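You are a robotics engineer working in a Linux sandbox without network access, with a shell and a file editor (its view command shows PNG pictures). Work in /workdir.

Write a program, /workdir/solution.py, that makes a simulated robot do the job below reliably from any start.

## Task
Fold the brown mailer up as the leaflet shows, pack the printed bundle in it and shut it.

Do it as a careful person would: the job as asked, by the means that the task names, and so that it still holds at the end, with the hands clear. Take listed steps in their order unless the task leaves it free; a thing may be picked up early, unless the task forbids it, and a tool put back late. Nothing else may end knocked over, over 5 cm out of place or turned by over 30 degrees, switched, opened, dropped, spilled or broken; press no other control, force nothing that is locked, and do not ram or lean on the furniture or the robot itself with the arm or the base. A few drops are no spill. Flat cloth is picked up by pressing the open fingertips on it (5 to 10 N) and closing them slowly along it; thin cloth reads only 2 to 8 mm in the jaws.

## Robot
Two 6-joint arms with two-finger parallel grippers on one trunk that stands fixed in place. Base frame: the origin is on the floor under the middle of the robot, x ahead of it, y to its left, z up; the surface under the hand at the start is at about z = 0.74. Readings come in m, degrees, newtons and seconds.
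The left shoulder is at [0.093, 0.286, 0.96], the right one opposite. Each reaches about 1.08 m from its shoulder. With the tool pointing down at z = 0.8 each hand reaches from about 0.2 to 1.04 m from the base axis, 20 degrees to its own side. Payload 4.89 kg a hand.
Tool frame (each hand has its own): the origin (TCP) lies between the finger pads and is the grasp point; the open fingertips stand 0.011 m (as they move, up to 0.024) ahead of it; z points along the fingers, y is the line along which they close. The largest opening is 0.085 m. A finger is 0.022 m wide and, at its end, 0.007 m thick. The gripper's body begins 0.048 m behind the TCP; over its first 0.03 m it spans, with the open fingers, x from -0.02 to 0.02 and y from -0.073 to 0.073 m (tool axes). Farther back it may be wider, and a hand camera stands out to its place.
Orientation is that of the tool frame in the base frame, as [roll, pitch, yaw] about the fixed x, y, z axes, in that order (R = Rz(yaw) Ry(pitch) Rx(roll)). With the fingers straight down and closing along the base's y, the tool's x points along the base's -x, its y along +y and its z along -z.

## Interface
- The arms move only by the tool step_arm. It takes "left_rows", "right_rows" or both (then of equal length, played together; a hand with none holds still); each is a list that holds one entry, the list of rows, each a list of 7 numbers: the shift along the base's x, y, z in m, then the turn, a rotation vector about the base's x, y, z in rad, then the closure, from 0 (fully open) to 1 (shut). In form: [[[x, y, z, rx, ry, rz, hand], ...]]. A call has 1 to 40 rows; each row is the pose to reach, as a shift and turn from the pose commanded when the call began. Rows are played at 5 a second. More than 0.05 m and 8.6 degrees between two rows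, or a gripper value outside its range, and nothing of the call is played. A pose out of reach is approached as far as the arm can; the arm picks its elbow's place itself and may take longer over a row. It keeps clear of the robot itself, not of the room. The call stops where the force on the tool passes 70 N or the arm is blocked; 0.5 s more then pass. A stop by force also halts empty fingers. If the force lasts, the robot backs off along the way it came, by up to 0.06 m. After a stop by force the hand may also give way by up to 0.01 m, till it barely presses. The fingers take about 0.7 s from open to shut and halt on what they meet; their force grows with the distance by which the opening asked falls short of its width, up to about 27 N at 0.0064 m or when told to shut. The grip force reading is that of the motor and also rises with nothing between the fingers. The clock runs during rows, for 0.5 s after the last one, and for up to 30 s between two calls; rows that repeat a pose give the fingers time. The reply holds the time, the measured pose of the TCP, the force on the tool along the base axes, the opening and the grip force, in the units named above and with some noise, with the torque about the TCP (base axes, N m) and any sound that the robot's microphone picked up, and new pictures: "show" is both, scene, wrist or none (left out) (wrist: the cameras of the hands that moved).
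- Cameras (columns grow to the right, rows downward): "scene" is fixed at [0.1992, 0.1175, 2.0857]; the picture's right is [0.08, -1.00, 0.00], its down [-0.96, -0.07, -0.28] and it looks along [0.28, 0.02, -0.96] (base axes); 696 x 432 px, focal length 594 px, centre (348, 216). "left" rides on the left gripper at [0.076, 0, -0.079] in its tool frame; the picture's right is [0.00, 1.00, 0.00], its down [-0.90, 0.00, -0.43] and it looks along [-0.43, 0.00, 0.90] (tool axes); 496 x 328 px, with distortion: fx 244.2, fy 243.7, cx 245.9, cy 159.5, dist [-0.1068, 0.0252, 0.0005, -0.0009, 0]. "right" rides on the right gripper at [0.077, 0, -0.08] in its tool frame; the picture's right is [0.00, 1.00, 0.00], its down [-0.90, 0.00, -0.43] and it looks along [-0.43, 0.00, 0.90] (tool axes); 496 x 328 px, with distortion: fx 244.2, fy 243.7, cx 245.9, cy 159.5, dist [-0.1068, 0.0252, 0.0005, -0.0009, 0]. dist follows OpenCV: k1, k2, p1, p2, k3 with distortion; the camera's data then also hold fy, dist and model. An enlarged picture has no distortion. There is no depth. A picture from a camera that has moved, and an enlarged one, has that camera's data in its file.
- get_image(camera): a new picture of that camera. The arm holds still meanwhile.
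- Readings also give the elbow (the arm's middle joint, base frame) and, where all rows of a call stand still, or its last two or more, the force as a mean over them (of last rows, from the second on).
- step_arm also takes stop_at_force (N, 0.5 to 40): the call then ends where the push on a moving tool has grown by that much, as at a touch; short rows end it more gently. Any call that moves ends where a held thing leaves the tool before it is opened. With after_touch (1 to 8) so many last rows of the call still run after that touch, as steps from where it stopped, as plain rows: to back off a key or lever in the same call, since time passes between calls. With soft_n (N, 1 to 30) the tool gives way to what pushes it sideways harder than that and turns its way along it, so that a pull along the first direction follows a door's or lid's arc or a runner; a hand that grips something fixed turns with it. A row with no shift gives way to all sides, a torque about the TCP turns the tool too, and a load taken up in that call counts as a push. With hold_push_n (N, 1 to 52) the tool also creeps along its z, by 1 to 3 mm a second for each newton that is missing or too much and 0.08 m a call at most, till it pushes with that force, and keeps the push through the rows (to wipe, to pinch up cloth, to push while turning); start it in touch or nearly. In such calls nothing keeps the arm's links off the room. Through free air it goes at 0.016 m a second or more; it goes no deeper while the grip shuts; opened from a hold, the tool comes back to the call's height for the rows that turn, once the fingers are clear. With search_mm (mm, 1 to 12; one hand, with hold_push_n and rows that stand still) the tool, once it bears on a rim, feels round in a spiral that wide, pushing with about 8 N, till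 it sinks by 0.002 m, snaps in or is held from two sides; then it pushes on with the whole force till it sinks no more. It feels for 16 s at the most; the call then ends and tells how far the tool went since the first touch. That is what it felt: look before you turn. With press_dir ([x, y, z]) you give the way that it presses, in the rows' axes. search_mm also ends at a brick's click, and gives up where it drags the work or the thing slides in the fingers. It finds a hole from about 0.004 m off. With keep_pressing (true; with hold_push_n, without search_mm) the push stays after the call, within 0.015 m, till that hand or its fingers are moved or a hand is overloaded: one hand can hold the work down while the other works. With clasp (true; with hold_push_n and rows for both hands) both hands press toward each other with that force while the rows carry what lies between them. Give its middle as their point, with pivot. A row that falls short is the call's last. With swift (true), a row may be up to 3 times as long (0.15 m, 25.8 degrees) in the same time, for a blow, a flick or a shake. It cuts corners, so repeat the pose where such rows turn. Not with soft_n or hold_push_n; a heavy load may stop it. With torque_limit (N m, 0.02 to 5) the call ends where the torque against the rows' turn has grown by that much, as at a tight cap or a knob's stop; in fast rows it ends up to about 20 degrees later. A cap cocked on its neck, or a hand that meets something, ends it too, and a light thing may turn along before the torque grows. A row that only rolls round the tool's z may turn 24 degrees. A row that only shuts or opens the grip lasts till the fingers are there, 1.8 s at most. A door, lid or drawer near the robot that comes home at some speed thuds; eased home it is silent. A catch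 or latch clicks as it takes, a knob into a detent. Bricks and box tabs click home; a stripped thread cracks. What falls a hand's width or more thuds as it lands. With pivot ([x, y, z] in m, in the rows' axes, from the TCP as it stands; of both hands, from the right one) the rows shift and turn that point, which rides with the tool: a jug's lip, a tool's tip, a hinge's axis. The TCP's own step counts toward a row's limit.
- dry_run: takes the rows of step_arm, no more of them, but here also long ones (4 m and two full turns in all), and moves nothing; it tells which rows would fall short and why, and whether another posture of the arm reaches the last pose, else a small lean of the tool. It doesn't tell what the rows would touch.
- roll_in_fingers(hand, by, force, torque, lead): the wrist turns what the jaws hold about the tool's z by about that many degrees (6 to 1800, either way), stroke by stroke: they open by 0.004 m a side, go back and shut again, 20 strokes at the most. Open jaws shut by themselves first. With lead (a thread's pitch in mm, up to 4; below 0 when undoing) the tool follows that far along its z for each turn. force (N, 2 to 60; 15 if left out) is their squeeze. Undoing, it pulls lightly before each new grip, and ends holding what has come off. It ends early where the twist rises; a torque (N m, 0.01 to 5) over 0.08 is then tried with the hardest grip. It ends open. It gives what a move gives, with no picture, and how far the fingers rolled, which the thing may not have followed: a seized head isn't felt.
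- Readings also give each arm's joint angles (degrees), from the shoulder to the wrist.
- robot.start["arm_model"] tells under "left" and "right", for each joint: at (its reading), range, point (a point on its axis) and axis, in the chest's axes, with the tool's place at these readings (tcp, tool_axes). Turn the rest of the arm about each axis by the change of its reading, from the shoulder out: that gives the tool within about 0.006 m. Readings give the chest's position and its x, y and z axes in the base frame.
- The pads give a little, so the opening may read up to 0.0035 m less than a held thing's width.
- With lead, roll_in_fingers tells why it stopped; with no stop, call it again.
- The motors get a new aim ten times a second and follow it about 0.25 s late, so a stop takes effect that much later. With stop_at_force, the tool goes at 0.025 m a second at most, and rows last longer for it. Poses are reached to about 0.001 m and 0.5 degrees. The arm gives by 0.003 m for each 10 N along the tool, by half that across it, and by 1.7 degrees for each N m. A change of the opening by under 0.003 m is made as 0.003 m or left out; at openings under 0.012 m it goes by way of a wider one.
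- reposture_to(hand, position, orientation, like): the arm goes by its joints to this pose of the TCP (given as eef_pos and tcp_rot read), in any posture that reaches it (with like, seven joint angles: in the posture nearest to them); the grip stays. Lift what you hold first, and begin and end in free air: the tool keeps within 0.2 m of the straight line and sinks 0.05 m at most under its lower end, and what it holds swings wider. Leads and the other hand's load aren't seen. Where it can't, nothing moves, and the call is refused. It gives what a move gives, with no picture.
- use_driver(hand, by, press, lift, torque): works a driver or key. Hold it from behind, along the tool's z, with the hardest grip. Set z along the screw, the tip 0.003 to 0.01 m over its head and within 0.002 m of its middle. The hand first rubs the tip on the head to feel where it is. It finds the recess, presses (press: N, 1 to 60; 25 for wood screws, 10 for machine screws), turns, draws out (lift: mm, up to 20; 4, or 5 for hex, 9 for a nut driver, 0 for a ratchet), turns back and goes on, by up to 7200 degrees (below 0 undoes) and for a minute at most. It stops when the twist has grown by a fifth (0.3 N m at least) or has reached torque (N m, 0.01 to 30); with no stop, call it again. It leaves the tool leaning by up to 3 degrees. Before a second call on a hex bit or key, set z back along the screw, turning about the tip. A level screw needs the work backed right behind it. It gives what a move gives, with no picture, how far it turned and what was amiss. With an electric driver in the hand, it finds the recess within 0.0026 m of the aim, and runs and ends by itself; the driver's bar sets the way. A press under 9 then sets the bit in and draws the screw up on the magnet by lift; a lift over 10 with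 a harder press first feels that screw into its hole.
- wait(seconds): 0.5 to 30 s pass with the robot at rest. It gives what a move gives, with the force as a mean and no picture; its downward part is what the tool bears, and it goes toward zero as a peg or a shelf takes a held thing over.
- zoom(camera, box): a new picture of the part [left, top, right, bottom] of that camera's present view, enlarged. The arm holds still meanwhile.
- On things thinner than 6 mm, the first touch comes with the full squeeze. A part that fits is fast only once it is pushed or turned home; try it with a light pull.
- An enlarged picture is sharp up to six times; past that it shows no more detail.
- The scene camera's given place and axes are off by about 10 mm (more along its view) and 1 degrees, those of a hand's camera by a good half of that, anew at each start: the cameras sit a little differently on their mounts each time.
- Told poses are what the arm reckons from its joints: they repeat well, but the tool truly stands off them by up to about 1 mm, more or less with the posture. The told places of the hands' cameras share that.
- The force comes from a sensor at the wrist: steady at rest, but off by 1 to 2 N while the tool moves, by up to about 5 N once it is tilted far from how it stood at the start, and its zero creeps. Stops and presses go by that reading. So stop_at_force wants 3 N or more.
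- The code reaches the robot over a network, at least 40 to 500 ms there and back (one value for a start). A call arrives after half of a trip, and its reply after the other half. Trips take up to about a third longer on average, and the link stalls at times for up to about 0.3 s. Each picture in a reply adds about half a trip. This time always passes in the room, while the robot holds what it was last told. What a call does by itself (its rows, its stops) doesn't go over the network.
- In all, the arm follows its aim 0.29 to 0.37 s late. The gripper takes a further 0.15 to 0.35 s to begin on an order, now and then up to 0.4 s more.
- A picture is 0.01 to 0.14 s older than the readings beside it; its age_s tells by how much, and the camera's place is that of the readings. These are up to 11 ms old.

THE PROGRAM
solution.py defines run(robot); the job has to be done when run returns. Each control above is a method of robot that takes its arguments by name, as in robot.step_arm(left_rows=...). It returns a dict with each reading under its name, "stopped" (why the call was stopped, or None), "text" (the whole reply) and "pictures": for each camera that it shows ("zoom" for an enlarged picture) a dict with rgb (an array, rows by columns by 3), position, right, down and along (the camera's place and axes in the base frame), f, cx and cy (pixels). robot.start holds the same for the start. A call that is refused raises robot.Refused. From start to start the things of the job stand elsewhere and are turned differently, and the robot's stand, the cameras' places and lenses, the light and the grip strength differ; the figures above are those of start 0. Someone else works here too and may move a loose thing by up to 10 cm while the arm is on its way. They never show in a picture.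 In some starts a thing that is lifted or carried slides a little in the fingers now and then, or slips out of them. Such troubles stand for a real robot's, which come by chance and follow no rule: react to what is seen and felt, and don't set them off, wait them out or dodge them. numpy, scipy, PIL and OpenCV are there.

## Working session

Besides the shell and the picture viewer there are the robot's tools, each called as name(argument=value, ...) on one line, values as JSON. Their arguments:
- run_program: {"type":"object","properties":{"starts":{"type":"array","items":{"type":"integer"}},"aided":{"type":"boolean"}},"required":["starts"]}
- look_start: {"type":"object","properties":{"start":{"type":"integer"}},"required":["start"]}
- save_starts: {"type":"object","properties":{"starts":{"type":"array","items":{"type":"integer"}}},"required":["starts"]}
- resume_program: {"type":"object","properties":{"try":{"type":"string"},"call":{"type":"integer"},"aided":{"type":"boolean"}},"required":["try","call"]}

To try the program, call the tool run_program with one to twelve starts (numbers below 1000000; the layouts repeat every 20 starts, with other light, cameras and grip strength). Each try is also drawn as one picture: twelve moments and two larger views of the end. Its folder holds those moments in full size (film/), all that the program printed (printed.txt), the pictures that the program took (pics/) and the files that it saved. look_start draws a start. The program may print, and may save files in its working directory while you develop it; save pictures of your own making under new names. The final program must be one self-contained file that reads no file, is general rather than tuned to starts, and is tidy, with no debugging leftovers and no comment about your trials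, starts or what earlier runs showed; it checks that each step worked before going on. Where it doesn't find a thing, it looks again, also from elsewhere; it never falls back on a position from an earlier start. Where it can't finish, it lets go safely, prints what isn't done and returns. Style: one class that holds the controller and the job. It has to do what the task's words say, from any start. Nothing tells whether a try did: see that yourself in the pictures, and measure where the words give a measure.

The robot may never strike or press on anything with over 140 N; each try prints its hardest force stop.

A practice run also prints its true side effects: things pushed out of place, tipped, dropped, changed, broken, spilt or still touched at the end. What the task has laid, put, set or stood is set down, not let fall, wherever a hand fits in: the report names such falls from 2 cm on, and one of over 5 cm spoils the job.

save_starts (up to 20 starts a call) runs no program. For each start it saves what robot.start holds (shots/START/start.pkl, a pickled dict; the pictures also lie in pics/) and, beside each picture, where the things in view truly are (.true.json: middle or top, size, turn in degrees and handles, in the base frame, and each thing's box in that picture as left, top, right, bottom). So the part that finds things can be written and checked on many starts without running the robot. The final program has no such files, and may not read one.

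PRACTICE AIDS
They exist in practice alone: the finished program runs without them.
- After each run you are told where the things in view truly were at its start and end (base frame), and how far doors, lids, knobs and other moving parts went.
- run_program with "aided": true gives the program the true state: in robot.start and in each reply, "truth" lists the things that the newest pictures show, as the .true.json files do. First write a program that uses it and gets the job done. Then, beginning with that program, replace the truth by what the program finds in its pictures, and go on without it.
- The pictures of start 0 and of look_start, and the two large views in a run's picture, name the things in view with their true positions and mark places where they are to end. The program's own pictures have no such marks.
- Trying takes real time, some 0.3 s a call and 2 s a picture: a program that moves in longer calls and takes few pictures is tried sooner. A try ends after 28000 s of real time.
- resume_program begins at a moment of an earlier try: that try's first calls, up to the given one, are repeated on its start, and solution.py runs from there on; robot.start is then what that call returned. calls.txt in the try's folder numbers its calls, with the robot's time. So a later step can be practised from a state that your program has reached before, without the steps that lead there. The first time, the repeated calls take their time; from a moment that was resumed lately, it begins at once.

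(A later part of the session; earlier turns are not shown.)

```bash
cd /workdir; sed -n 1,300p src/4job.py
```

```text
    # ------------------------------------------------------------------ room to work

    def crowding(self, poses, points, front):
        """For each pose, by how far points of the mailer's frame reach into the leaflet, the board or over the edge."""
        cos, sin = cos_sin(poses[:, 2:])
        x = poses[:, :1] + cos * points[:, 0] - sin * points[:, 1]
        y = poses[:, 1:2] + sin * points[:, 0] + cos * points[:, 1]
        cos, sin = cos_sin(self.board[2])
        dx, dy = x - self.board[0], y - self.board[1]
        overlaps = [np.minimum(BOARD[0] / 2 - np.abs(cos * dx + sin * dy),
                               BOARD[1] / 2 - np.abs(cos * dy - sin * dx)).max(1) + 12]
        if self.limits[1]:
            overlaps.append((x - self.limits[1][0] - self.limits[1][1] * y).max(1) + 14)
        if self.limits[-1]:
            overlaps.append(2 * (self.limits[-1][0] + self.limits[-1][1] * poses[:, 1] + front - poses[:, 0]))
        return np.maximum(overlaps, 0).sum(0)

    def footprint(self):
        (origin, axes), (turns, shifts) = self.frame(), self.panel_frames()
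        points = np.einsum('nij,nj->ni', turns[self.owner], self.marks[:, 0]) + shifts[self.owner]
        return axes.inv().apply(points - origin)[::3, :2]

    def make_room(self):
        """Slides the mailer, if need be, to where it lies square and in reach, with room for the hands round it."""
        front, back, side = (125, 250, 240) if self.known['back wall'] < 70 else (100, 150, 300)
        room = vec(*((x, back) for x in range(-100, 101, 50)), *((k * side, y) for k in (-1, 1) for y in range(-80, 81, 20)))
        grid = np.stack(np.meshgrid(np.arange(300, 560, 4.0), np.arange(-100, 440, 8.0), [SQUARE]), -1).reshape(-1, 3)
        for _ in range(5):
            body, now = self.footprint(), self.pose()
            poses = np.vstack([grid, now])
            cost = (self.crowding(poses, np.vstack([body, room]), front) + 0.1 * np.abs(poses[:, 0] - 470)
                    + 0.03 * np.abs(poses[:, 1] - 200))
            goal = grid[cost[:-1].argmin()]
            if cost[-1] < cost.min() + 3 and abs(now[2] - SQUARE) < 4:
                return
            shares = np.linspace(0, 1, 7)[1:, None]
            ways = [now + (goal - now) * shares + np.sin(np.pi * shares) * (dx, dy, 0)
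                    for dx in (0, -20, -40, -60) for dy in (0, 25, -25, 50, -50)]
            self.drag(min(ways, key=lambda way: self.crowding(way, body, 20).sum()))
        raise RuntimeError('the mailer could not be slid to a place with room round it')

    def drag(self, way):
        """Slides the mailer through poses with a light press of both hands."""
        self.side = 1
        lying = abs(self.known['left outer wall']) < 10 and abs(self.known['right outer wall']) < 10
        x, y, top, lean = (150, 0, CARD, 0) if lying else (60, -12, CARD + BUNDLE[2], -25) if self.packed() else (60, -4, CARD, -10)

        def both(height, poses=(None,)):
            return [[self.touch((end * x, y, top + height), tool(0, end * 20, lean), pose=pose) for pose in poses]
                    for end in (1, -1)]

        start = self.pose()
        self.move(*both(85), rest=1)
        if self.look() < 10:
            self.move(*both(6), step=20)
            self.move(*both(-3), step=4, rest=1)
            self.move(*both(-3, list(way + self.pose() - start)), step=8)
            self.shift_pose(way[-1] - start)
            self.move(*both(85))
        self.move(self.home(), self.home(-1), rest=1)
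        self.look(anywhere=True)

    # ------------------------------------------------------------------ folding

    def fold(self, name, push, top, wanted, limit, dwell=10, view=None):
        """Over-folds a panel with `push`, further each time, until it springs back to about the wanted angle."""
        for _ in range(4):
            if self.known[name] > wanted - 4:
                return
            push(top, dwell)
            self.move(view or self.home(), rest=1)
            self.look({name: (0, 124)})
            if self.known[name] > 45:
                top += 1.7 * (wanted - self.known[name])
                top, dwell = min(top, limit), 30 if top > limit else dwell
        if self.known[name] < wanted - 12:
            raise RuntimeError(f'the {name} stays at {self.known[name]:.0f} degrees')

    def lifter(self, heading, crease, flipped=False):
        """Goals for the open fingers' leading corners, by distance beyond a crease and height."""
        def goal(distance, height, lean=0, skew=0, roll=0):
            rotation = (turn('z', heading + np.degrees(skew / 67)) * turn('y', -np.degrees(roll / 67))
                        * tool(180 * flipped, 0, -lean))
            return self.tip(turn('z', heading).apply([0, -crease - distance, height]), rotation, 60,
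                            (11 if flipped else -11, 0, 0))
        return goal

    def pry(self, goal, edge, push):
        """Gets under a flat panel's edge: one finger lifts it by friction, then the other takes it over lower down.

        Returns a maker of goals that follow the edge up.
        """
        self.move(goal(edge + 9, 70, 0, 6))
        self.move(goal(edge + 9, 5, 0, 6), step=15)
        self.move(goal(edge + 9, -1.5, 0, 6), step=3)
        table, give = self.tip_now(self.worker)[2] + 0.1, push / 3
        self.move([goal(edge + 9, table + 0.6, 0, 6), goal(edge + 6, table, 0, 6), goal(edge + 3 - give, table, 0, 6)], step=3)
        start, inward = goal(edge + 9, table, 0, 6)[0], goal(edge + 8, table, 0, 6)[0]
        edge += 6 - (self.measured(self.worker)[0] - start) @ (inward - start)
        near = edge - give
        self.move(goal(near + 3, table, 0, 6))
        self.move(goal(near + 3, table + 3, 0, 6, 6), rest=1)
        self.move([goal(near + 0.8, table + 3, 0, 0, 6), goal(near + 3, table + 3, 0, -6, 6),
                   goal(near + 3, table + 1, 0, -6, 0), goal(near, table + 1.5)])
        return near - 0.7, table

    @staticmethod
    def under_edge(goal, radius, table, stations):
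        """Goals at which an edge at each (angle, height on the fingers, lean) rides on the fingers."""
        return [goal(radius * cos_sin(angle)[0] - high * cos_sin(lean)[1],
                     table + radius * cos_sin(angle)[1] - high * cos_sin(lean)[0], lean) for angle, high, lean in stations]

    def front_wall(self):
        self.side = 1
        self.hold((0, 6, CARD), tool(-90, 0, 35), 40)
        self.fold('front wall', self.push_front_wall, 156, 87, 162)
        self.release()

    def push_front_wall(self, top, dwell):
        goal, rest = self.lifter(0, WALL_Y), self.known['front wall']

        def face(angle):
            cos, sin = cos_sin(angle)
            return goal(41 * cos + 1.5 * sin, 1.5 + 41 * sin - 1.5 * cos, 10)

        self.move(goal(70, 110))
        radius, table = WALL - 4, 0
        if rest < 10:
            radius, table = self.pry(goal, WALL, 13)
        else:
            self.move(goal(WALL * cos_sin(rest)[0] + 15, max(2, WALL * cos_sin(rest)[1] - 14), 10), step=15)
        stations = [(14, 6, 8), (22, 6, 15), (32, 8, 15), (45, 10, 15), (60, 12, 15)]
        self.move(self.under_edge(goal, radius, table, [station for station in stations if station[0] > rest])
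                  + [face(angle) for angle in np.linspace(max(75, rest - 5), top, 8)], step=7)
        self.wait(dwell)
        self.move([face(angle) for angle in np.linspace(top, 60, 6)] + [goal(40, 110)], step=15)

    def back_wall(self):
        """The lid's crease would give before the back wall's, so that one is broken first, with the floor as a lever."""
        def pinch(tilt, opening=0.0, radius=16, press=0):
            angle = self.known['front wall'] + 0.75 * tilt
            (cos, sin), (wall_cos, wall_sin) = cos_sin(tilt), cos_sin(angle)
            return self.tip((70, WALL_Y - 2 * WALL_Y * cos - radius * wall_cos, 1.5 + 2 * WALL_Y * sin + radius * wall_sin - press),
                            turn('x', 90 - angle) * tool(90, 15), opening)

        self.side = 1
        self.hold((-35, 70, CARD), tool(-90, -20, 35), 28)
        self.move(pinch(0, 30, 90))
        self.move(pinch(0, 30), step=20)
        self.move(pinch(0), rest=2)
        self.move([pinch(tilt) for tilt in (*np.linspace(0, 56, 7)[1:], 44, 32)], step=10)
        self.move(holder=[self.touch((-35, 70, 13), tool(-90, -20, 35)), self.tip((-70, 60, 140), tool(-90, -20, 15)),
                          self.tip((-70, 10, 140), tool(-90, -15))])
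        self.move([pinch(tilt) for tilt in (21, 10, 0)] + [pinch(0, press=2)], step=10)
        self.press((-70, 10, CARD), tool(-90, -15), 15)
        self.move([pinch(0, 30)] * 3 + [pinch(0, 30, 90), self.home()], rest=1)
        self.known['back wall'] = 22
        self.look({'back wall': (0, 60)})
        self.side = -1
        self.press((-150, -10, CARD), tool(90, -55), 34, [self.tip((-170, -10, 90), tool(90, -45))])
        self.move([self.tip((70, 10, 125), tool(90, 15)), self.home()], rest=1)
        self.look({'back wall': (0, 60)})
        self.fold('back wall', self.push_back_wall, 152, 87, 156, 15)
        self.release()

    def behind_lid(self, angle, radius=WALL + LID + FLAP):
        """The worker's goal at the outside of the back wall, lid and tuck flap, which stand at an angle."""
        cos, sin = cos_sin(angle)
        drop = np.interp(angle, (14, 30, 80, 105), (12, 22, 22, 0))
        return self.touch((-65, WALL_Y + radius * cos + 1.5 * sin, 1.5 + radius * sin - 1.5 * cos - drop),
                          tool(0, 0, np.interp(angle, (90, 125), (0, 22))), (0, -sin, min(cos, 0)))

    def push_back_wall(self, top, dwell):
        rest = self.known['back wall']
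        cos, sin = cos_sin(rest)
        if rest < 45:
            way = [self.tip((-65, WALL_Y + 199 * cos + 20, height), tool()) for height in (170, 199 * sin - 20)]
        else:
            way = [self.tip((-65, 170, 240), tool()), self.behind_lid(rest - 12)]
        self.move([self.tip((190, 130, 240), tool())] + way)
        stations = [(angle, 199) for angle in (22, 30, 38, 46, 55, 68, 80)] + [(95, 190), (108, 175), (120, 150), (132, 100), (141, 60)]
        stations = [station for station in stations if station[0] > rest - 2]
        self.move([self.behind_lid(*station) for station in stations], step=14)
        self.move(self.behind_lid(top, 43), step=6)
        self.wait(dwell)
        self.move([self.behind_lid(*station) for station in ((141, 60), (132, 100), (120, 150), (108, 175), (95, 190), (80, 199), (62, 199))]
                  + [self.tip((-65, 170, 240), tool()), self.tip((190, 130, 240), tool())], step=20)

    def ears(self, side):
        self.side = side
        self.hold((-10, -4, CARD), tool(0, -22, -10), ranges={f'{self.worker} {end} ear': (-60, 124) for end in ('front', 'back')})
        for end, name in ((1, 'back ear'), (-1, 'front ear')):
            self.fold(f'{self.worker} {name}', lambda top, dwell: self.push_ear(end, name, top, dwell), 160, 90, 172)
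        self.release()

    def push_ear(self, end, name, top, dwell):
        def face(angle, gap=0.0, shift=(0, 0, 0)):
            cos, sin = cos_sin(angle)
            along, normal = vec(cos, -end * sin, 0), vec(-sin, -end * cos, 0)
            rotation = tool() if end < 0 else tool(90, np.interp(angle, (60, 160), (28, 5)), -np.interp(angle, (60, 160), (20, 30)))
            shaft = rotation.apply([0, 0, -1])
            higher = shaft / shaft[2] * (24, 24, 0)
            thickness = np.abs(rotation.inv().apply(normal)) @ (11, 7, 0)
            return self.tip(vec(EAR_X, end * WALL_Y, 22) + 30 * along - normal * (1.5 + thickness + gap)
                            - higher * np.clip(higher @ normal / 4, 0, 1) + shift, rotation)

        start = self.known[f'{self.worker} {name}'] - 20
        self.move([face(start, 6, (0, 0, 88))] if end < 0 else
                  [self.tip((215, 30, 90), tool(90, 20, -10)), face(start, 6, (45, 0, 23))])
        self.move(face(start, 6), step=20)
        self.move([face(angle) for angle in np.linspace(start + 15, top, 11)], step=10)
        self.wait(dwell)
        self.move([face(angle) for angle in np.linspace(top, 70, 6)] + [face(70, 8)]
                  + [face(70, 8, (0, 0, 80) if end < 0 else (45, 0, 60))], step=15)

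    def straighten_walls(self):
        """Folding the ears drags the long walls outward; an ear on a leaning wall would hold its side wall up."""
        rotation = tool(0, 15)
        self.look({'front wall': (66, 104), 'back wall': (66, 104)})
        if self.known['front wall'] < 87:
            way = [self.tip((90, -90, 130), rotation), self.tip((90, -85, 42), rotation)]
            self.move(way)
            self.move(self.tip((90, -60, 42), rotation), step=6, rest=4)
            self.move(way[::-1] + [self.home()])
        if self.known['back wall'] < 87:
            way = [self.tip((200, 0, 230), rotation), self.tip((170, 125, 230), rotation), self.tip((80, 125, 180), rotation)]
            self.move(way)
            self.move(self.tip((80, 52, 180), rotation), step=10, rest=4)
            self.move(way[::-1] + [self.home()], rest=1)
        self.look({'front wall': (66, 104), 'back wall': (66, 104)})

    def side_wall(self, side):
        self.side = side
        outer, top, _ = self.side_creases()
        self.hold((-10, -4, CARD), tool(0, -22, -10))
        if self.known[f'{self.holder} outer wall'] < 75:
            self.straighten_walls()
        if self.known[outer] > 5:
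            self.look_at_side()
        for _ in range(3):
            if self.known[outer] + self.known[top] > 15:
                break
            self.raise_side()
            self.move(self.front_view(), rest=1)
            self.look({outer: (0, 60), top: (-4, 40)})
        self.move(holder=self.raised(self.holder, (self.push(self.holder) - 16) / STIFFNESS))
        for _ in range(3):
            self.heard = ''
            if self.known[outer] < 75:
                self.roll_side()
            self.seat_tab()
            self.look_at_side('click' in self.heard)
            if 'click' in self.heard:
                break
        if self.known[outer] < 75:
            raise RuntimeError(f'the {self.worker} side wall does not stay up')
        self.known.update({'front wall': 88.5, 'back wall': 88.5, f'{self.worker} front ear': 89.5, f'{self.worker} back ear': 89.5})
        self.move(self.home())
        self.release()

    def side_creases(self):
        return [f'{self.worker} {name}' for name in ('outer wall', 'wall top', 'inner wall')]

    def look_at_side(self, locked=False):
        """Tells whether the worker's side lies open, has sprung back as a hook or stands rolled up."""
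        creases, shapes = self.side_creases(), [(89.5, 94, 85)]
        self.move([self.raised(self.worker, 50), self.front_view()], rest=1)
        if not locked:
            pictures, fits = [self.picture(hand) for hand in HANDS], []
            for shape in shapes + [(0, curl, curl) for curl in range(0, 66, 4)]:
                self.known.update(zip(creases, shape))
                score = self.scan(pictures, creases[0], [shape[0]] if shape[0] else np.arange(0, 70, 2.0))
                fits.append((score, [self.known[name] for name in creases]))
            shapes = [max(fits)[1]]
        self.known.update(zip(creases, shapes[0]))

    def raise_side(self):
        crease = SIDE_X + WALL + STRIP / 2
        goal = self.lifter(90, crease, flipped=True)

        def arc(angle, radius, lean):
            return goal(radius * cos_sin(angle)[0] + SIDE_X - crease, 1.5 + radius * cos_sin(angle)[1], lean)

        self.move(self.tip((240, -10, 130), tool(), 60))
        radius, table = self.pry(goal, 52.4, 8)
        self.move(self.under_edge(goal, radius, table, ((14, 6, 8), (22, 6, 15), (32, 8, 22), (45, 12, 32), (52, 20, 45))), step=6)
        self.move([arc(14, 76, 50), arc(25, 72, 50), arc(45, 70, 48), arc(70, 70, 45)], step=8)
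        self.move([arc(50, 70, 48), arc(25, 72, 50), arc(15, 120, 45), arc(30, 160, 20)], step=15)

    def roll_side(self):
        """Stands the side up and rolls its inner wall over the ears, between the fingers."""
        def arc(angle, radius, lean):
            cos, sin = cos_sin(angle)
            return self.touch((SIDE_X + radius * cos, -12, 1.5 + radius * sin), tool(0, lean), (-1, 0, 0))

        def roll(angle, radius, opening=None, outer=90):
            (cos, sin), (half_cos, half_sin) = cos_sin(angle), cos_sin(angle / 2)
            x, _, z = turn('y', 90 - outer).apply([1.5 * cos - STRIP * half_sin - radius * sin, 0,
                                                   WALL + STRIP * half_cos + radius * cos + 1.5 * sin])
            x += 7 * (angle + outer < 180)
```

```bash
cd /workdir; sed -n 300,600p src/4job.py
```

```text
            x += 7 * (angle + outer < 180)
            opening = opening or 1.7 - x
            return self.tip((SIDE_X + x + opening / 2, -12, 1.5 + z), tool(), opening)

        rest, top, inner = (self.known[name] for name in self.side_creases())
        if top + inner < 70:
            self.move([arc(rest, 160, 15), arc(rest / 2, 125, 30), arc(rest - 6, 85, 35)])
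            self.move([arc(40, 85, 33), arc(60, 85, 28), arc(80, 85, 20)], step=12)
            self.move([roll(20, 30, 20), roll(45, 33, 35), roll(70, 35, 50), roll(95, 35, 50), roll(115, 35, 42)], step=8)
        else:
            self.move([self.tip((235, -12, 110), tool(), 50), roll(top + inner, 35, 50, rest - 20)])
            self.move([roll(top + inner + 10, 35, 50, outer) for outer in np.linspace(rest - 10, 90, 8)], step=8)
        self.move([roll(130, 35), roll(145, 35)], step=8)
        self.move([self.tip((116, -12, 20), tool(0, -2), 32), self.tip((120, -12, 17), tool(0, -4), 24)], step=5)

    def seat_tab(self):
        """Squeezes the side wall, so that its tab finds the slot as it springs back, and presses it home from above."""
        def astride(height, opening, x=EAR_X):
            return self.tip((x, -12, height), tool(), opening)

        if self.tip_now(self.worker)[2] > RIM:
            self.move(astride(90, 24))
            self.move(astride(17, 24), step=15)
        for height in (17, 17, 20, 23, 26):
            self.move(astride(height, 0, 121), rest=3)
            if self.opening(self.worker) < 3 * CARD + 1.5:
                break
        self.move(astride(18, 0))
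        self.move(astride(18, 26), rest=3)
        self.move([astride(72, 26), astride(72, 0)], rest=2)
        self.move(astride(46, 0), step=4, rest=1)
        self.move(astride(72, 0))

    # ------------------------------------------------------------------ packing

    def bundle_in_frame(self):
        """The bundle's x, y and turn in the mailer's frame, mirrored like the worker's goals."""
        origin, axes = self.frame()
        x, y, _ = axes.inv().apply(vec(*self.bundle[:2], 0) - origin)
        return x * self.side, y, ((self.bundle[2] - self.known['yaw'] + 90) % 180 - 90) * self.side

    def packed(self):
        x, y, _ = self.bundle_in_frame()
        return abs(x) < 20 and abs(y) < 35 and self.bundle[3] < RIM

    def look_at_bundle(self, heights, hands=HANDS, reach=130):
        """Measures the bundle, near where it was; returns whether it was seen."""
        found = self.label_pose([self.picture(hand) for hand in hands], heights, self.bundle, reach)
        if found[4] > 0.12:
            self.bundle = found
        return found[4] > 0.12

    def find_bundle(self):
        """Looks for the bundle in the mailer, then all round it."""
        self.move(self.home(), rest=1)
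        self.look()
        self.bundle = (*self.pose(), CARD + BUNDLE[2])
        if self.look_at_bundle([CARD + BUNDLE[2]], reach=60):
            return
        for x, y in ((300, 0), (420, 80), (250, -80)):
            self.move(self.hover((x, y, 300), tool()), rest=1)
            if self.look_at_bundle([BUNDLE[2], BUNDLE[2] + BOARD[2], BUNDLE[2] + RIM], reach=650):
                return
        raise RuntimeError('the bundle could not be found')

    def pack(self):
        self.side = 1
        self.side = 1 if self.bundle_in_frame()[0] > -150 else -1
        for _ in range(5):
            self.find_bundle()
            x, y, twist = self.bundle_in_frame()
            if not self.packed():
                self.fetch_bundle()
            elif abs(x) + 0.4 * abs(twist) > 3 or not -12 < y < 15:
                self.grip(self.way_out(x, y, twist)[::-1] + [self.tip((x, y, 25), tool(90 + twist, 0, -10), BUNDLE[1] + 8)])
                self.move(self.raised(self.worker, 6), step=3)
                self.lay_bundle(0, 25.5)
            else:
                return
        raise RuntimeError('the bundle does not lie in the middle of the mailer')

    def carry(self, point, rotation):
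        return (*self.tip(point, rotation, BUNDLE[1])[:2], 0.0)

    def grip(self, way):
        self.move(way[0])
        self.move(way, step=12)
        self.move((*way[-1][:2], BUNDLE[1] - 4))
        self.move((*way[-1][:2], 0.0), rest=2)
        self.carrying = self.aim[self.worker]
        if abs(self.opening(self.worker) - BUNDLE[1]) > 8:
            raise RuntimeError('the fingers missed the bundle')

    def fetch_bundle(self):
        """Grips the bundle across its middle, brings it over the mailer, checks how it sits in the hand and lays it in."""
        for _ in range(4):
            x, y, twist = self.bundle_in_frame()
            self.move(self.tip((x, y, self.bundle[3] + 100), tool((twist + 120) % 180 - 30), 70), rest=1)
            if not self.look_at_bundle([BUNDLE[2], BUNDLE[2] + BOARD[2], BUNDLE[2] + RIM]):
                return
            if np.linalg.norm(vec(*self.bundle_in_frame()[:2]) - (x, y)) < 15:
                break
        x, y, twist = self.bundle_in_frame()
        rotation, top = tool((twist + 120) % 180 - 30), self.bundle[3]
        self.grip([self.tip((x, y, top + rise), rotation, 70) for rise in (15, -BUNDLE[2] / 2)])
        self.move(self.carry((x, y, top + 2), rotation), step=10)
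        self.move([self.carry((max(x, 330), y, top + 2), rotation), self.carry((330, -40, 48), tool(90))], step=20, rest=1)
        self.check_place()
        self.move([self.carry(point, tool(90)) for point in ((265, -40, 48), (255, -40, 92), (0, -30, 92))], step=20, rest=1)
        self.check_place()
        (origin, axes), held = self.frame(), self.tip_now(self.worker)
        self.bundle = (*(origin + axes.apply(held * (self.side, 1, 1)))[:2], self.known['yaw'], held[2] + BUNDLE[2] / 2)
        if not self.look_at_bundle(held[2] + np.arange(4, 27, 2), [self.worker], 40):
            raise RuntimeError('the bundle does not sit in the hand as it should')
        x = held[0] - self.bundle_in_frame()[0]
        self.move([self.carry((x, -2, z), tool(90, 0, -10)) for z in (held[2] - 2, 50)], step=8)
        self.lay_bundle(x, 5.5 + BUNDLE[2] + held[2] - self.bundle[3])

    def check_place(self):
        """With one camera blocked by the bundle, the other only has to tell whether the mailer has been moved."""
        before = dict(self.known)
        if self.look() < 6:
            self.known = before

    def lay_bundle(self, x, height):
        """Lowers the bundle, rolled a little so that the gripper clears the lid, until the floor takes it."""
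        self.move([self.carry((x, -2, z), tool(90, 0, -10)) for z in (height + 6, height)], step=4, rest=1)
        self.carrying = None
        self.move((*self.aim[self.worker][:2], BUNDLE[1] + 8), rest=3)
        self.move(self.way_out(x, -2), step=12)

    def way_out(self, x, y, twist=0.0):
        return [self.tip((x, y - back, z), tool(90 + twist, 0, -10), BUNDLE[1] + 8) for back, z in ((8, 70), (30, 130))]

    def set_down(self):
        """Takes the bundle, if it is still in the hand, back to where it was taken."""
        (position, rotation, _), self.carrying = self.carrying, None
        if self.opening(self.worker) > BUNDLE[1] - 10:
            self.move([self.raised(self.worker, 95 - self.tip_now(self.worker)[2]),
                       (position + (0, 0, 70), rotation, 0.0), (position + (0, 0, 1), rotation, 0.0)], step=15)

    # ------------------------------------------------------------------ the lid

    def lid_wing(self, side):
        self.side = side
        self.hold((-40, -15, CARD + BUNDLE[2]), tool(0, -22, -25), 22)
        self.fold(f'{self.worker} lid wing', self.push_wing, 146, 84, 165, 3, self.lid_view())
        self.move(self.home())
        self.release()

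    def push_wing(self, top, dwell):
        def face(angle, gap=0.0):
            cos, sin = cos_sin(angle)
            normal = vec(-sin, -cos, 0)
            return self.touch(vec(WING_X, 52, RIM + 42) + 31 * vec(cos, -sin, 0) - normal * (1.5 + gap),
                              tool(0, 45, np.interp(angle, (0, 140), (12, -12))), normal)

        rest = self.known[f'{self.worker} lid wing']
        behind = [self.tip((200, 90, 130), tool(0, 45, 12))] if rest < 45 else []
        self.move([self.tip((230, 0, 150), tool(0, 30)), *behind, face(rest, 14)])
        self.move([face(angle) for angle in np.linspace(rest, top, 11)], step=8)
        self.wait(dwell)
        self.move([face(angle) for angle in np.linspace(top, 65, 6)] + [face(65, 30)], step=12)

    def tuck_flap(self):
        self.side = 1
        self.hold((-40, -15, CARD + BUNDLE[2]), tool(0, -22, -25), 22)
        self.fold('tuck flap', self.push_flap, 150, 82, 165, 3, self.lid_view())
        self.move(self.home())
        self.release()

    def push_flap(self, top, dwell):
        def on_flap(angle, radius, out=0.0):
            cos, sin = cos_sin(angle)
            return vec(50, 52 - radius * sin + out * cos, RIM + LID + radius * cos + out * sin)

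        def pinch(angle, opening=0.0, radius=14):
            return self.tip(on_flap(angle, radius), tool(90, 0, -angle), opening)

        def edge(angle, above=1.5):
            return self.tip(on_flap(angle, FLAP) + (0, 0, above), tool(0, 15))

        def face(angle):
            return self.touch(on_flap(angle, 40, 1.5), tool(0, 15, -np.interp(angle, (90, 150), (0, 25))),
                              (0, -cos_sin(angle)[0], -cos_sin(angle)[1]))

        if self.known['tuck flap'] < 15:
            self.move([self.tip((150, 0, 240), tool(60), 30), pinch(0, 30, 70)])
            self.move(pinch(0, 30), step=15)
            self.move(pinch(0), rest=2)
            self.move([pinch(angle) for angle in (*range(6, 61, 6), 50, 40, 30)])
            self.move(pinch(30, 30), rest=2)
            self.move([pinch(30, 30, 75), self.tip((150, -20, 220), tool(0, 15)), self.lid_view()], rest=1)
            self.look({'tuck flap': (0, 60)})
        rest = self.known['tuck flap']
        self.move([self.tip((150, 0, 240), tool(0, 15)), edge(rest, 40), edge(rest, 7)])
        self.move([edge(angle) for angle in np.linspace(rest, max(90, rest), 7)]
                  + [face(angle) for angle in np.linspace(105, top, 5)], step=6)
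        self.wait(dwell)
        self.move([face(angle) for angle in np.linspace(top, 60, 7)] + [self.tip((50, 0, 220), tool(0, 15))], step=12)

    def shut_lid(self):
        """One hand leads the lid down by its top corner; the other pushes the flap in behind the front wall."""
        def corner(slope, press=1.0):
            cos, sin = cos_sin(slope)
            return self.touch((-40, 52 - LID * cos, RIM + LID * sin + 1.5 - press), tool(0, -35))

        def flap(slope, angle, radius=33, gap=0.0):
            (cos, sin), (flap_cos, flap_sin) = cos_sin(slope), cos_sin(slope - angle)
            point = vec(12, 52 - LID * cos - radius * flap_cos, RIM + LID * sin + radius * flap_sin)
            return self.touch(point + vec(0, flap_sin, flap_cos) * (1.5 + gap), tool(0, 35, -12), (0, 1, -0.3))

        self.side = 1
        aside = self.tip((90, -110, 130), tool(0, 35, -12))
        self.move(holder=[self.tip((-170, 0, 210), tool(0, -25)), corner(90, -45)], rest=1)
        self.look()
        self.move(aside, corner(90, -12))
        self.move(holder=[corner(*station) for station in ((90, 2), (84, 3), (78, 3), (70, 3), (62, 2), (54, 2), (46, 1), (38, 1))], step=5)
        self.move(flap(38, 70, 33, 15))
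        self.move([flap(38, 90), flap(38, 101), flap(38, 116)], step=5)
        for slope, radius in ((32, 33), (27, 31), (21, 25)):
            self.move(flap(slope, 122, radius), corner(slope), step=5)
            if self.push(self.holder) > 20:
                raise RuntimeError('the lid is stuck')
        self.move([flap(21, 100, 25, 12), aside], step=10)
        for slope, press in ((14, 1), (7, 1), (0, 3), (0, 6)):
            self.move(holder=corner(slope, press), step=6, rest=1)
            if self.push(self.holder) > 25:
                break
        if self.tip_now(self.holder)[2] > RIM + 11:
            raise RuntimeError('the lid is stuck')
        self.move(self.home(), [corner(0, -80), self.home(-1)], rest=1)
        self.known.update({'lid': 90, 'tuck flap': 90, 'left lid wing': 89, 'right lid wing': 89})
        self.look({'lid': (20, 94)})
        if self.known['lid'] < 78:
            raise RuntimeError('the lid has sprung open')

    # ------------------------------------------------------------------ the job

    def steps(self):
        """What is to be done, how, and the creases that an interruption leaves uncertain."""
        return [
            ('find the blank and the bundle', self.survey, []),
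            ('make room for the long walls', self.make_room, []),
            ('fold the front wall up', self.front_wall, ['front wall']),
            ('fold the back wall up', self.back_wall, ['back wall']),
            ('make room for the side walls', self.make_room, []),
            ('fold the right ears in', lambda: self.ears(1), ['right front ear', 'right back ear']),
            ('fold the left ears in', lambda: self.ears(-1), ['left front ear', 'left back ear']),
            ('lock the left side wall', lambda: self.side_wall(-1), ['left outer wall']),
            ('lock the right side wall', lambda: self.side_wall(1), ['right outer wall']),
            ('pack the bundle', self.pack, []),
            ('fold the left lid wing', lambda: self.lid_wing(-1), ['left lid wing']),
            ('fold the right lid wing', lambda: self.lid_wing(1), ['right lid wing']),
            ('fold the tuck flap', self.tuck_flap, ['tuck flap']),
            ('shut the lid', self.shut_lid, ['lid'])]

    def attempt(self, step, creases):
        """Does a step; after a fault, draws back, finds the mailer again and goes on from how it then stands."""
        for tries in range(4):
            try:
                if tries:
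                    self.retreat()
                    if self.limits:
                        self.find_again({name: (0, 110) for name in creases})
                        self.make_room()
                step()
                return True
            except (RuntimeError, self.robot.Refused) as fault:
                print(f'Interrupted: {fault}')
        return False

    def work(self):
        steps = self.steps()
        for number, (_, step, creases) in enumerate(steps):
            if not self.attempt(step, creases):
                with contextlib.suppress(RuntimeError, self.robot.Refused):
                    self.retreat()
                print('Not done: ' + '; '.join(what for what, _, _ in steps[number:]) + '.')
                return
        print('The mailer is folded, packed and shut.')


def run(robot):
    MailerJob(robot).work()
```

```bash
cd /workdir; cat dev/aid.py dev/e1.py dev/off.py dev/show.py dev/ed.py dev/dry.py
```

```text
# ======== development harness: logs pictures and the truth, may steer by the truth ========
import pickle, json, time, traceback
np.set_printoptions(precision=1, suppress=True, linewidth=170)
def short(n): return ''.join(w[0] for w in n.split()).upper()
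class Spy:
    "counts calls and gathers the truth"
    def __init__(s, robot):
        s._r=robot; s.start=robot.start; s.Refused=robot.Refused; s.n=0; s.truth={}; s.fresh={}; s.take(robot.start)
    def take(s,r):
        t=r.get('truth')
        if t:
            t=t['things'] if isinstance(t,dict) else t
            t={x['name'].replace('brown mailer ',''):x for x in t}; s.truth.update(t); s.fresh.update(t); s.last=list(t)
    def __getattr__(s,k):
        f=getattr(s._r,k)
        def g(**kw):
            r=f(**kw); s.n+=1; s.take(r)
            for l in r.get('text','').splitlines():
                if 'left the tool' not in l and not re.match(r'(t:|taken|chest|stopped: None|stops so|truth|(left|right)_|(left|right) joints allow)',l) and 'times as' not in l: print(f'   *[{s.n}]',l[:190].replace('; the commanded pose is now the measured one',''))
            return r
        return g
def true_pose(T):
    A=[];B=[]
    if 'brown mailer' in T: A.append((0,0)); B.append(T['brown mailer']['centre'][:2])
    for n,q in {'left outer wall':(-127.2,0),'right outer wall':(127.2,0),'back wall':(0,51.3),'front wall':(0,-51.3)}.items():
        if n in T: A.append(q); B.append(T[n]['pivot'][:2])
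    if len(A)<3: return None if 'brown mailer' not in T else vec(*T['brown mailer']['centre'][:2],T['brown mailer']['yaw']/1000)*1000
    A=np.array(A);B=np.array(B)*1000; a=A-A.mean(0); b=B-B.mean(0)
    yaw=np.degrees(np.arctan2((a[:,0]*b[:,1]-a[:,1]*b[:,0]).sum(),(a*b).sum()))
    return vec(*(B.mean(0)-turn('z',yaw).apply([*A.mean(0),0])[:2]),yaw)
class Dev(MailerJob):
    STEER=False; EXTRA=False; at=0; KEEP=('at','known','aim','side','bundle','board','limits')
    def __init__(s,robot):
        s.shots=[]; s.log=[]; s.hist={}
        super().__init__(Spy(robot))
        if STATE:
            st=pickle.loads(bytes.fromhex(STATE)); s.robot.n=st.pop('n'); s.robot.truth={**st.pop('truth'),**s.robot.truth}; st.pop('holding',0); s.__dict__.update(st)
    def snap(s,tag):
        s.hist[s.robot.n]=pickle.dumps({**{k:getattr(s,k) for k in s.KEEP},'n':s.robot.n,'truth':{k:v for k,v in s.robot.truth.items() if 'bundle' in k or 'leaflet' in k}}).hex()
        json.dump(s.hist,open('hist.json','w')); print(f"== {tag} @{s.robot.n} t={s.reading['t']:.0f}")
    def picture(s,camera,raw=None):
        p=super().picture(camera,raw)
        s.shots.append({**{k:v for k,v in p.items() if k not in('rgb','layers')},'png':cv2.imencode('.png',p['rgb'])[1],'reading':{k:v for k,v in s.reading.items() if k.endswith(('eef_pos','tcp_rot','width'))}})
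        return p
    def record(s,tag,before,**kw):
        s.log.append(dict(tag=tag,n=s.robot.n,shots=s.shots,before=before,after=dict(s.known),truth=dict(s.robot.truth),fresh=list(s.robot.fresh),side=s.side,**kw)); s.shots=[]
        pickle.dump(s.log[-1],open(f'look{s.robot.n:03d}.pkl','wb'))
    def survey(s):
        before=dict(s.known)
        try: return super().survey()
        finally:
            s.record('survey',before); p=true_pose(s.robot.truth)
            if p is not None: print('survey err',s.pose()-p,'z %.1f'%s.known['z'],*[vec(*(s.known[h,k] for k in range(6))) for h in HANDS])
    def look(s,ranges=None,anywhere=False):
        before=dict(s.known); s.robot.fresh={}; s.shots=[]; start=s.pose(); lost=''
        try: r=super().look(ranges,anywhere)
        except RuntimeError as e:
            if not s.STEER: raise
            lost='LOST '; s.known=dict(before)
        finally:
            if s.EXTRA and ranges and np.linalg.norm(s.aim[s.worker][0]-s.home()[0])<15:
                s.move(s.hover((200,20,200),tool(75,25)),rest=1); s.picture(s.worker); s.move(s.home(),rest=1)
            s.record('look',before,ranges=ranges or {},anywhere=anywhere)
        T=s.robot.fresh; p=true_pose(T); out=''
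        if p is not None:
            e=s.pose()-p; e[2]=(e[2]+180)%360-180; e[:2]=turn('z',-p[2]).apply([*e[:2],0])[:2]; bad=lost or np.abs(e*(1,1,2)).max()>3
            if bad or np.abs(e*(1,1,2)).max()>2.2: out+=f'{lost}pose err {e}{"!!"*bool(bad)} '
            if bad and s.STEER: s.known.update(x=p[0],y=p[1],yaw=p[2])
        for n in NAMES[1:]:
            if n in T:
                d=s.known[n]-T[n]['now']; bad=abs(d)>5 and (n in (ranges or {}) or abs(d)>20)
                if n in (ranges or {}) or bad: out+=f"{short(n)} {s.known[n]:.0f}/{T[n]['now']:.0f}{'!!'*int(bad)} "
                if bad and s.STEER: s.known[n]=T[n]['now']
        if not T: out+=' '.join(f'{short(n)} {s.known[n]:.0f}' for n in ranges or {})
        mv=np.linalg.norm((s.pose()-start)*(1,1,2))
        if mv>6: out+=f' moved {mv:.0f} -> {s.pose()}'
        if out: print(f' @{s.robot.n}',out)
        return mv
    def look_at_bundle(s,heights,*a,**k):
        before=dict(s.known); s.robot.fresh={}; s.shots=[]; b0=s.bundle
        ok=super().look_at_bundle(heights,*a,**k); s.record('bundle',before,heights=heights,b0=b0,b1=s.bundle)
        b=s.robot.fresh.get('printed bundle')
        if not ok: return ok
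        if b:
            c=vec(*b['centre'])*1000; e=vec(*s.frame()[1].inv().apply([*(s.bundle[:2]-c[:2]),0])[:2],(s.bundle[2]-b['yaw']+90)%180-90,s.bundle[3]-c[2]+720); bad=np.abs(e[:3]).max()>4
            print(f' @{s.robot.n} bundle',vec(*s.bundle_in_frame()),'err',e,'%.2f'%s.bundle[4],'!!'*int(bad))
            if bad and s.STEER: s.bundle=(c[0],c[1],b['yaw'],c[2]-720,1)
        else: print(f' @{s.robot.n} bundle',vec(*s.bundle_in_frame()),s.bundle[3],'%.2f'%s.bundle[4])
        return ok
    def fold(s,name,push,*a,**k):
        def p(top,dwell): print(f' {short(name)} to {top:.0f}+{dwell}s'); return push(top,dwell)
        return super().fold(name,p,*a,**k)
    V=None; H=False
    def move(s,*a,**k):
        r=super().move(*a,**k)
        if s.H:
            T=s.robot.truth; print(f"  [{s.robot.n} z{s.tip_now(s.holder)[2]:.0f} {s.push(s.holder):.0f}N",*[f"{short(n)}{T[n]['now']:.0f}" for n in ('lid','tuck flap') if n in s.robot.last],end=']')
        elif s.V:
            T=s.robot.truth; p=true_pose({k:T[k] for k in s.robot.last}); inv=s.frame()[1].inv(); m=vec(s.side,1,1)
            f=lambda h:' '.join('%.0f'%v for v in inv.apply(s.reading[h+'_contact_force'])*m)
            print(f'  {s.robot.n}',s.tip_now(s.worker),'w%.1f'%s.opening(s.worker),f'W[{f(s.worker)}] H[{f(s.holder)}]',*[f"{short(n)} {T[n]['now']:.1f}" for n in NAMES[1:] if n in s.robot.last and short(n) in s.V.split()],'' if p is None else vec(*(inv.apply([*(p-s.pose())[:2],0])*m)[:2],p[2]-s.known['yaw']))
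        return r
    def look_at_side(s,locked=False):
        before=dict(s.known); s.robot.fresh={}; s.shots=[]; super().look_at_side(locked)
        if not locked:
            s.record('side',before); T=s.robot.fresh
            print(f' @{s.robot.n} side',*[f"{short(n)} {s.known[n]:.0f}/{T.get(n,{}).get('now',-99):.0f}" for n in s.side_creases()])
    def shut_lid(s):
        v=s.V; s.V='L TF'; s.H=True
        try: super().shut_lid()
        finally: s.V=v; s.H=False
def run(robot):
    s=Dev(robot); s.STEER=STEER; s.at=getattr(s,'at',0) if AT is None else AT
    for k,(n,st,cr) in list(enumerate(s.steps()))[s.at:UPTO]:
        if not s.attempt(st,cr):
            print('FAIL',s.robot.n,n); [robot.get_image(camera=c) for c in CAMERAS]; return
        s.at=k+1; s.snap(n)
"offline helpers: load logged looks, draw the model"
import sys,pickle,glob,time,types,os
src=''.join(open(f'/workdir/src/{n}.py').read() for n in ('1head','2arms','3eyes','4job'))+'\nSTATE=None\n'+open('/workdir/dev/aid.py').read()
exec(compile(src,'sol','exec'),globals())
class R0: Refused=Exception; start=pickle.load(open('/workdir/shots/4/start.pkl','rb'))
def job():
    return MailerJob(R0())
def pics(s,L):
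    out=[]
    for p in L['shots']:
        s.reading=p['reading']; out.append(MailerJob.picture(s,p['camera'],{**p,'rgb':cv2.imdecode(p['png'],1)}))
    return out
def looks(run): return [pickle.load(open(f,'rb')) for f in sorted(glob.glob(f'/workdir/runs/{run}/look*.pkl'))]
def uv(s,p,P):
    h,w=p['rgb'].shape[:2]; g=np.dstack(np.meshgrid(np.arange(w),np.arange(h))).astype('f4')
    return s.read_at({**p,'layers':g},P[None])[0]
def draw(s,p,k=2,mask=True):
    im=p['rgb'][...,::-1].astype(float); im=np.clip(im*min(2,125/im.mean()),0,255).astype('uint8'); im=cv2.resize(im,None,fx=k,fy=k,interpolation=cv2.INTER_CUBIC)
    got=[]; o=s.read_at
    def spy(pic,pts):
        got.append(pts); return o(pic,pts)
    s.read_at=spy; own,mo,ma=s.edges(p,1); del s.read_at
    if len(own):
        line=got[-2]; Q=uv(s,p,line[:,line.shape[1]//2])
        for q,m in zip(Q,ma.max(1)):
            if np.isfinite(q).all(): cv2.circle(im,(int((q[0]+.5)*k),int((q[1]+.5)*k)),1,(0,255,0) if m>.3 else (0,0,255),-1)
    return im
def sheet(ims,cols=2,f='/workdir/dev/a.png'):
    h=max(i.shape[0] for i in ims); w=max(i.shape[1] for i in ims)
    ims=[cv2.copyMakeBorder(i,0,h-i.shape[0],0,w-i.shape[1],0) for i in ims]
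    while len(ims)%cols: ims.append(ims[0]*0)
    cv2.imwrite(f,np.vstack([np.hstack(ims[i:i+cols]) for i in range(0,len(ims),cols)]))
def tpose(L): return true_pose({k:L['truth'][k] for k in L['fresh']})
def tang(L): return {n:L['truth'][n]['now'] for n in NAMES[1:] if n in L['fresh']}
"show.py RUN n[:cam] ... : logged pictures with the model at the true angles"
import sys; sys.path.insert(0,'/workdir/dev')
from off import *
run=os.path.basename(glob.glob(f'/workdir/runs/{sys.argv[1]}*')[0]); Ls={L['n']:L for L in looks(run)}; ims=[]
for a in sys.argv[2:]:
    n,_,c=a.partition(':'); L=Ls[int(n)]; s=job(); s.known=dict(L['after'])
    if not os.environ.get('EST'): s.known.update(tang(L))
    for p in pics(s,L):
        if not c or p['camera'][0]==c:
            im=draw(s,p,k=float(os.environ.get('K',1.4))); cv2.putText(im,f"{n} {p['camera']}",(4,14),0,.5,(0,255,255),1); ims.append(im)
sheet(ims,int(os.environ.get('C',2)))
import glob
def sub(a,b,cnt=1):
    fs=[f for f in sorted(glob.glob('/workdir/src/*.py')) if a in open(f).read()]
    if not fs: print('NOT FOUND:',a[:90]); return
    s=open(fs[0]).read()
    if cnt==1 and (len(fs)>1 or s.count(a)>1): print('AMBIGUOUS (first taken):',a[:90])
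    open(fs[0],'w').write(s.replace(a,b,cnt))
def put(name,text):
    "replace a whole method"
    import re
    for f in sorted(glob.glob('/workdir/src/*.py')):
        s=open(f).read(); m=re.search(r'^    def %s\(.*?(?=^    (def |@|# ---)|^def |\Z)'%name,s,re.S|re.M)
        if m: open(f,'w').write(s[:m.start()]+(text.strip('\n')+'\n\n' if text else '')+s[m.end():]); return
    print('NO METHOD',name)
"kinematic dry check of the new program: dry.py x,y ... | dry.py map"
import sys,io,contextlib
from off import *
import fake
class Dry(MailerJob):
    carrying=None
    def look(s,ranges=None,anywhere=False):
        for n,(lo,hi) in (ranges or {}).items():
            if lo==-60: continue
            if hi==124: s.known[n]=(70 if s.cnt.setdefault('f'+n,0)==0 and AGAIN else 88); s.cnt['f'+n]=1
            elif hi==60: s.known[n]=28
            elif hi==104: s.known[n]=80
            elif hi==100 or hi==94: s.known[n]=90
        return 0
    def push(s,h):
        f=sys._getframe(1)
        return 19 if f.f_code.co_name!='press' else 3*f.f_locals.get('depth',0)
    def seat_tab(s): super().seat_tab(); s.heard+='click'
    def look_at_bundle(s,hs,hands=0,reach=130):
        s.cnt['b']=s.cnt.get('b',0)+1; k=s.cnt['b']
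        if k==1: return False
        s.bundle=s.board if k<4 else (*s.bundle[:3],112,1) if k==4 else (*(s.pose()+(0,5*(k==5),0)),43,1); return True
    def opening(s,h): return 43 if s.carrying and h==s.worker else super().opening(h)
    def survey(s):
        s.cnt={}; s.known.update(x=s.XY[0],y=s.XY[1],yaw=-90); s.bundle=s.board=(BUN[0],s.XY[1]+BUN[1],BUN[2],46,1); s.limits={1:None,-1:None}
        for (x, y, z), spin, lean in (((150, 130, 300), 0, 0), ((140, -30, 280), 0, 0), ((160, 50, 260), -55, 0), ((190, -20, 170), 0, 15),((190, 50, 190), 75, 28)):
            s.move(s.hover((x, y, z), tool(spin, lean)), s.hover((-x, y, z), tool(-spin, -lean)), rest=1)
    def make_room(s,*a): s.drag(np.array([s.pose()]))
AGAIN=os.environ.get('AGAIN'); BUN=eval(os.environ.get('BUN','(480,-380,20)'))
def one(XY):
    f=fake.Fake(); s=Dry(f); s.XY=XY; out=[]
    for n,st,_ in s.steps()[:int(os.environ.get('N',99))]:
        k=len(f.log); st(); out.append((n,f.log[k:]))
    return out,f.n,f.t
if __name__=='__main__':
    import multiprocessing as mp
    XY=[eval(a) for a in sys.argv[1:]] if sys.argv[1]!='map' else [(x,y) for x in (330,380,440,510) for y in (60,140,220,300)]
    for xy,(out,n,t) in zip(XY,mp.Pool(2).map(one,XY)):
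        print('==',xy,n,round(t))
        for name,log in out:
            w={}
            for l in log:
                fn=l.split("'")[3]
                for it in l.split(']: ')[1].split(', '):
                    k,v=it.rsplit(' ',1)
                    if k!='at': w[fn+':'+k]=min(w.get(fn+':'+k,1e9),float(v))
            if w: print('  ',name,*[f'{k} {v:.0f};' for k,v in w.items()])
```

```bash
cd /workdir; cat dev/fake.py; cat dev/e1.py dev/e2.py; ls runs | tail -8; ls runs/063_start10
```

```text
"""kinematic stand-in for the robot: joint limits, reach and arm-to-arm clearance of a planned sequence"""
import numpy as np, pickle, sys, io, contextlib
from scipy.spatial.transform import Rotation as Rot
class Arm:
    def __init__(s,m):
        k=[0,1,3,4,5,6]; s.q0=np.radians(np.array(m['at'])[k]); s.rng=np.radians(np.array(m['range'])[k])
        s.p=np.array(m['point'])[k]+[0,0,.96]; s.a=np.array(m['axis'],float)[k]; s.a/=np.linalg.norm(s.a,axis=1)[:,None]
        s.t=np.array(m['tcp'])+[0,0,.96]; s.R=Rot.from_matrix(np.array(m['tool_axes']).T).as_matrix(); s.q=s.q0.copy()
    def fk(s,q):
        R=np.eye(3); t=np.zeros(3); P=[]; A=[]
        for i in range(6):
            P.append(R@s.p[i]+t); A.append(R@s.a[i]); r=Rot.from_rotvec(s.a[i]*(q[i]-s.q0[i])).as_matrix()
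            t=t+R@(s.p[i]-r@s.p[i]); R=R@r
        return R@s.t+t,R@s.R,np.array(P),np.array(A)
    def ik(s,p,R):
        q=s.q.copy()
        for _ in range(30):
            t,r,P,A=s.fk(q); e=np.r_[p-t,Rot.from_matrix(R@r.T).as_rotvec()*.3]
            if np.linalg.norm(e)<1e-5: break
            J=np.vstack([np.cross(A,t-P).T,A.T*.3]); q=q+np.clip(np.linalg.solve(J.T@J+1e-5*np.eye(6),J.T@e),-.2,.2)
        d=np.degrees(np.abs(q-s.q).max()); s.q=q; return np.linalg.norm(e),d
    def balls(s):
        t,r,P,A=s.fk(s.q); z=r[:,2]; B=[]
        def seg(a,b,rad,n): B.extend(np.r_[a+(b-a)*u,rad] for u in np.linspace(0,1,n))
        seg(P[1],P[2],.06,8); e=P[2]+A[2]*((P[3]-P[2])@A[2]); seg(P[2],e,.06,2); seg(e,P[3],.045,8); seg(P[3],P[4],.045,3); seg(P[4],P[5],.045,3)
        seg(P[5]+z*-.03,t-z*.10,.04,4); seg(t-z*.075-r[:,1]*.04,t-z*.075+r[:,1]*.04,.025,3); seg(t-z*.04,t+z*.01,.013,3)
        c=t+r[:,0]*.076-z*.079; seg(c,c,.022,1)
        return np.array(B)
class Fake:
    class Refused(Exception): pass
    def __init__(s,n=4):
        s.start=pickle.load(open(f'/workdir/shots/{n}/start.pkl','rb')); s.arm={h:Arm(s.start['arm_model'][h]) for h in ('left','right')}
        s.cmd={h:(np.array(s.start[h+'_eef_pos']),Rot.from_euler('xyz',s.start[h+'_tcp_rot'],degrees=True)) for h in s.arm}; s.w={h:.085 for h in s.arm}; s.n=0; s.t=0; s.log=[]
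    def reply(s):
        r={'stopped':None,'text':'','pictures':{},'t':s.t}
        for h,(p,R) in s.cmd.items(): r.update({h+'_eef_pos':p,h+'_tcp_rot':R.as_euler('xyz',degrees=True),h+'_width':s.w[h],h+'_contact_force':np.zeros(3),h+'_ft_torque':np.zeros(3),h+'_grasp_force':0,h+'_joint angles':np.insert(np.degrees(s.arm[h].q),2,0)})
        return r
    def step_arm(s,left_rows=None,right_rows=None,**k):
        s.n+=1; rows={h:r[0] for h,r in (('left',left_rows),('right',right_rows)) if r}; c0=dict(s.cmd); bad={}
        who=[f.function for f in __import__('inspect').stack()[2:5:1][0:1]+__import__("inspect").stack()[3:4]]
        def note(k,v): bad[k]=min(bad.get(k,1e9),v)
        for i in range(len(next(iter(rows.values())))):
            s.t+=.2
            for h in rows:
                r=rows[h][i]; p=c0[h][0]+r[:3]; R=Rot.from_rotvec(r[3:6])*c0[h][1]; s.cmd[h]=(p,R); s.w[h]=.085*(1-r[6]); a=s.arm[h]
                e,d=a.ik(p,R.as_matrix())
                if e>1e-3: note(h+' unreachable',-e*1000)
                if d>25: note(h+' jump',-d)
                m=np.degrees(np.minimum(a.q-a.rng[:,0],a.rng[:,1]-a.q))
                for j in np.where(m<np.array([5,5,4,5,5,6]))[0]: note(f'{h[0]}j{j+1}',m[j])
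                if np.degrees(a.q[2])<22: note(h[0]+'straight',np.degrees(a.q[2]))
                if abs(np.sin(a.q[4]))<.25: note(h+' wrist-sing',np.degrees(np.arcsin(abs(np.sin(a.q[4])))))
            L,R_=s.arm['left'].balls(),s.arm['right'].balls()
            D=np.linalg.norm(L[:,None,:3]-R_[None,:,:3],axis=2)-L[:,None,3]-R_[None,:,3]
            if D.min()<float(__import__("os").environ.get("CL",.06)): i_,j_=np.unravel_index(D.argmin(),D.shape); note('arms',D.min()*1000); bad['at']=i_+j_/100
            for h,B in (('left',L),('right',R_)):
                B=B[10:]; z=(B[:14,2]-B[:14,3]-.74).min()*1000
                if z<float(__import__("os").environ.get("ZT",20)): note(h+" table",z)
                c=np.hypot(np.maximum(B[:,0]-.16,0),np.maximum(B[:,2]-.797,0))-B[:,3]
                if c.min()<.02: note(h+' beam',c.min()*1000)
        s.t+=.7
        if bad: s.log.append(f'call {s.n} {who}: '+', '.join(f'{k} {v:.2f}' if k=='at' else f'{k} {v:.0f}' for k,v in bad.items()))
        return s.reply()
    def wait(s,seconds): s.n+=1; s.t+=seconds; return s.reply()
    def zoom(s,**k): s.n+=1; return s.reply()
    def get_image(s,**k): s.n+=1; return s.reply()
if __name__=='__main__':
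    sys.path.insert(0,'/workdir'); import solution as S, os; os.chdir('/tmp')
    for xy in sys.argv[1:]:
        x,y=map(float,xy.split(','))
        def ft(s): s.o=S.V(x,y,740); s.R=S.Rz(-90)
        import collections; S.Lib.angs=lambda s:''; _i=S.Lib.__init__
        def ii(s,r,_i=_i): _i(s,r); s.truth=collections.defaultdict(lambda:dict(now=30,centre=[.5,-.15,.76],yaw=20))
        S.Lib.__init__=ii
        S.Lib.frame_truth=ft; S.Lib.snap=lambda s:0; S.Job.drag=lambda *a:0
        f=Fake()
        if getattr(S,'STATE',None):
            for h,(p,q,w) in S.STATE['cmd'].items():
                p0,R0=f.cmd[h]; p=np.array(p)/1000; R=Rot.from_quat(q); rv=(R*R0.inv()).as_rotvec()
                for t in np.linspace(0,1,30): f.arm[h].ik(p0+(p-p0)*t,(Rot.from_rotvec(rv*t)*R0).as_matrix())
                f.cmd[h]=(p,R)
        with contextlib.redirect_stdout(io.StringIO()): S.run(f)
        print('==',xy,f.n,'calls',round(f.t),'s'); print(*f.log,sep='\n')
def run(robot):
    s=Dev(robot); s.STEER=STEER; s.at=getattr(s,'at',0) if AT is None else AT
    for k,(n,st,cr) in list(enumerate(s.steps()))[s.at:UPTO]:
        if not s.attempt(st,cr):
            print('FAIL',s.robot.n,n); [robot.get_image(camera=c) for c in CAMERAS]; return
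        s.at=k+1; s.snap(n)
def run(robot):
    s=Dev(robot); s.STEER=True; self=s; s.side=1
    s.V='ROW RWT RIW'
    s.picture('right'); s.picture('left')
    def astride(height, opening, x=EAR_X):
        return self.tip((x, -12, height), tool(), opening)
    s.aim['right']=astride(18,0)
    try:
        for h,x in ((18,123.9),(21,123.9),(24,123.9),(27,123.9),(18,123.9)):
            s.move(astride(h,0,x),rest=2)
        s.move(astride(18,26),rest=3)
    except Exception as e: print(e)
059_start0
060_start0
061_start0
062_start0
063_start1
063_start10
063_start14
063_start5
calls.txt
film
film.png
hist.json
look015.pkl
look018.pkl
look025.pkl
look028.pkl
look035.pkl
look038.pkl
look043.pkl
look058.pkl
look062.pkl
look067.pkl
look078.pkl
look084.pkl
look092.pkl
look096.pkl
look101.pkl
look109.pkl
look117.pkl
look121.pkl
look127.pkl
look135.pkl
look143.pkl
look147.pkl
look153.pkl
look155.pkl
look163.pkl
look177.pkl
look196.pkl
look201.pkl
look215.pkl
look236.pkl
look238.pkl
look241.pkl
look244.pkl
look251.pkl
look253.pkl
look254.pkl
look261.pkl
look263.pkl
look266.pkl
look272.pkl
look279.pkl
look284.pkl
look288.pkl
look295.pkl
look302.pkl
look307.pkl
look311.pkl
look319.pkl
look326.pkl
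look331.pkl
look345.pkl
look349.pkl
look364.pkl
pics
printed.txt
solution.py
```

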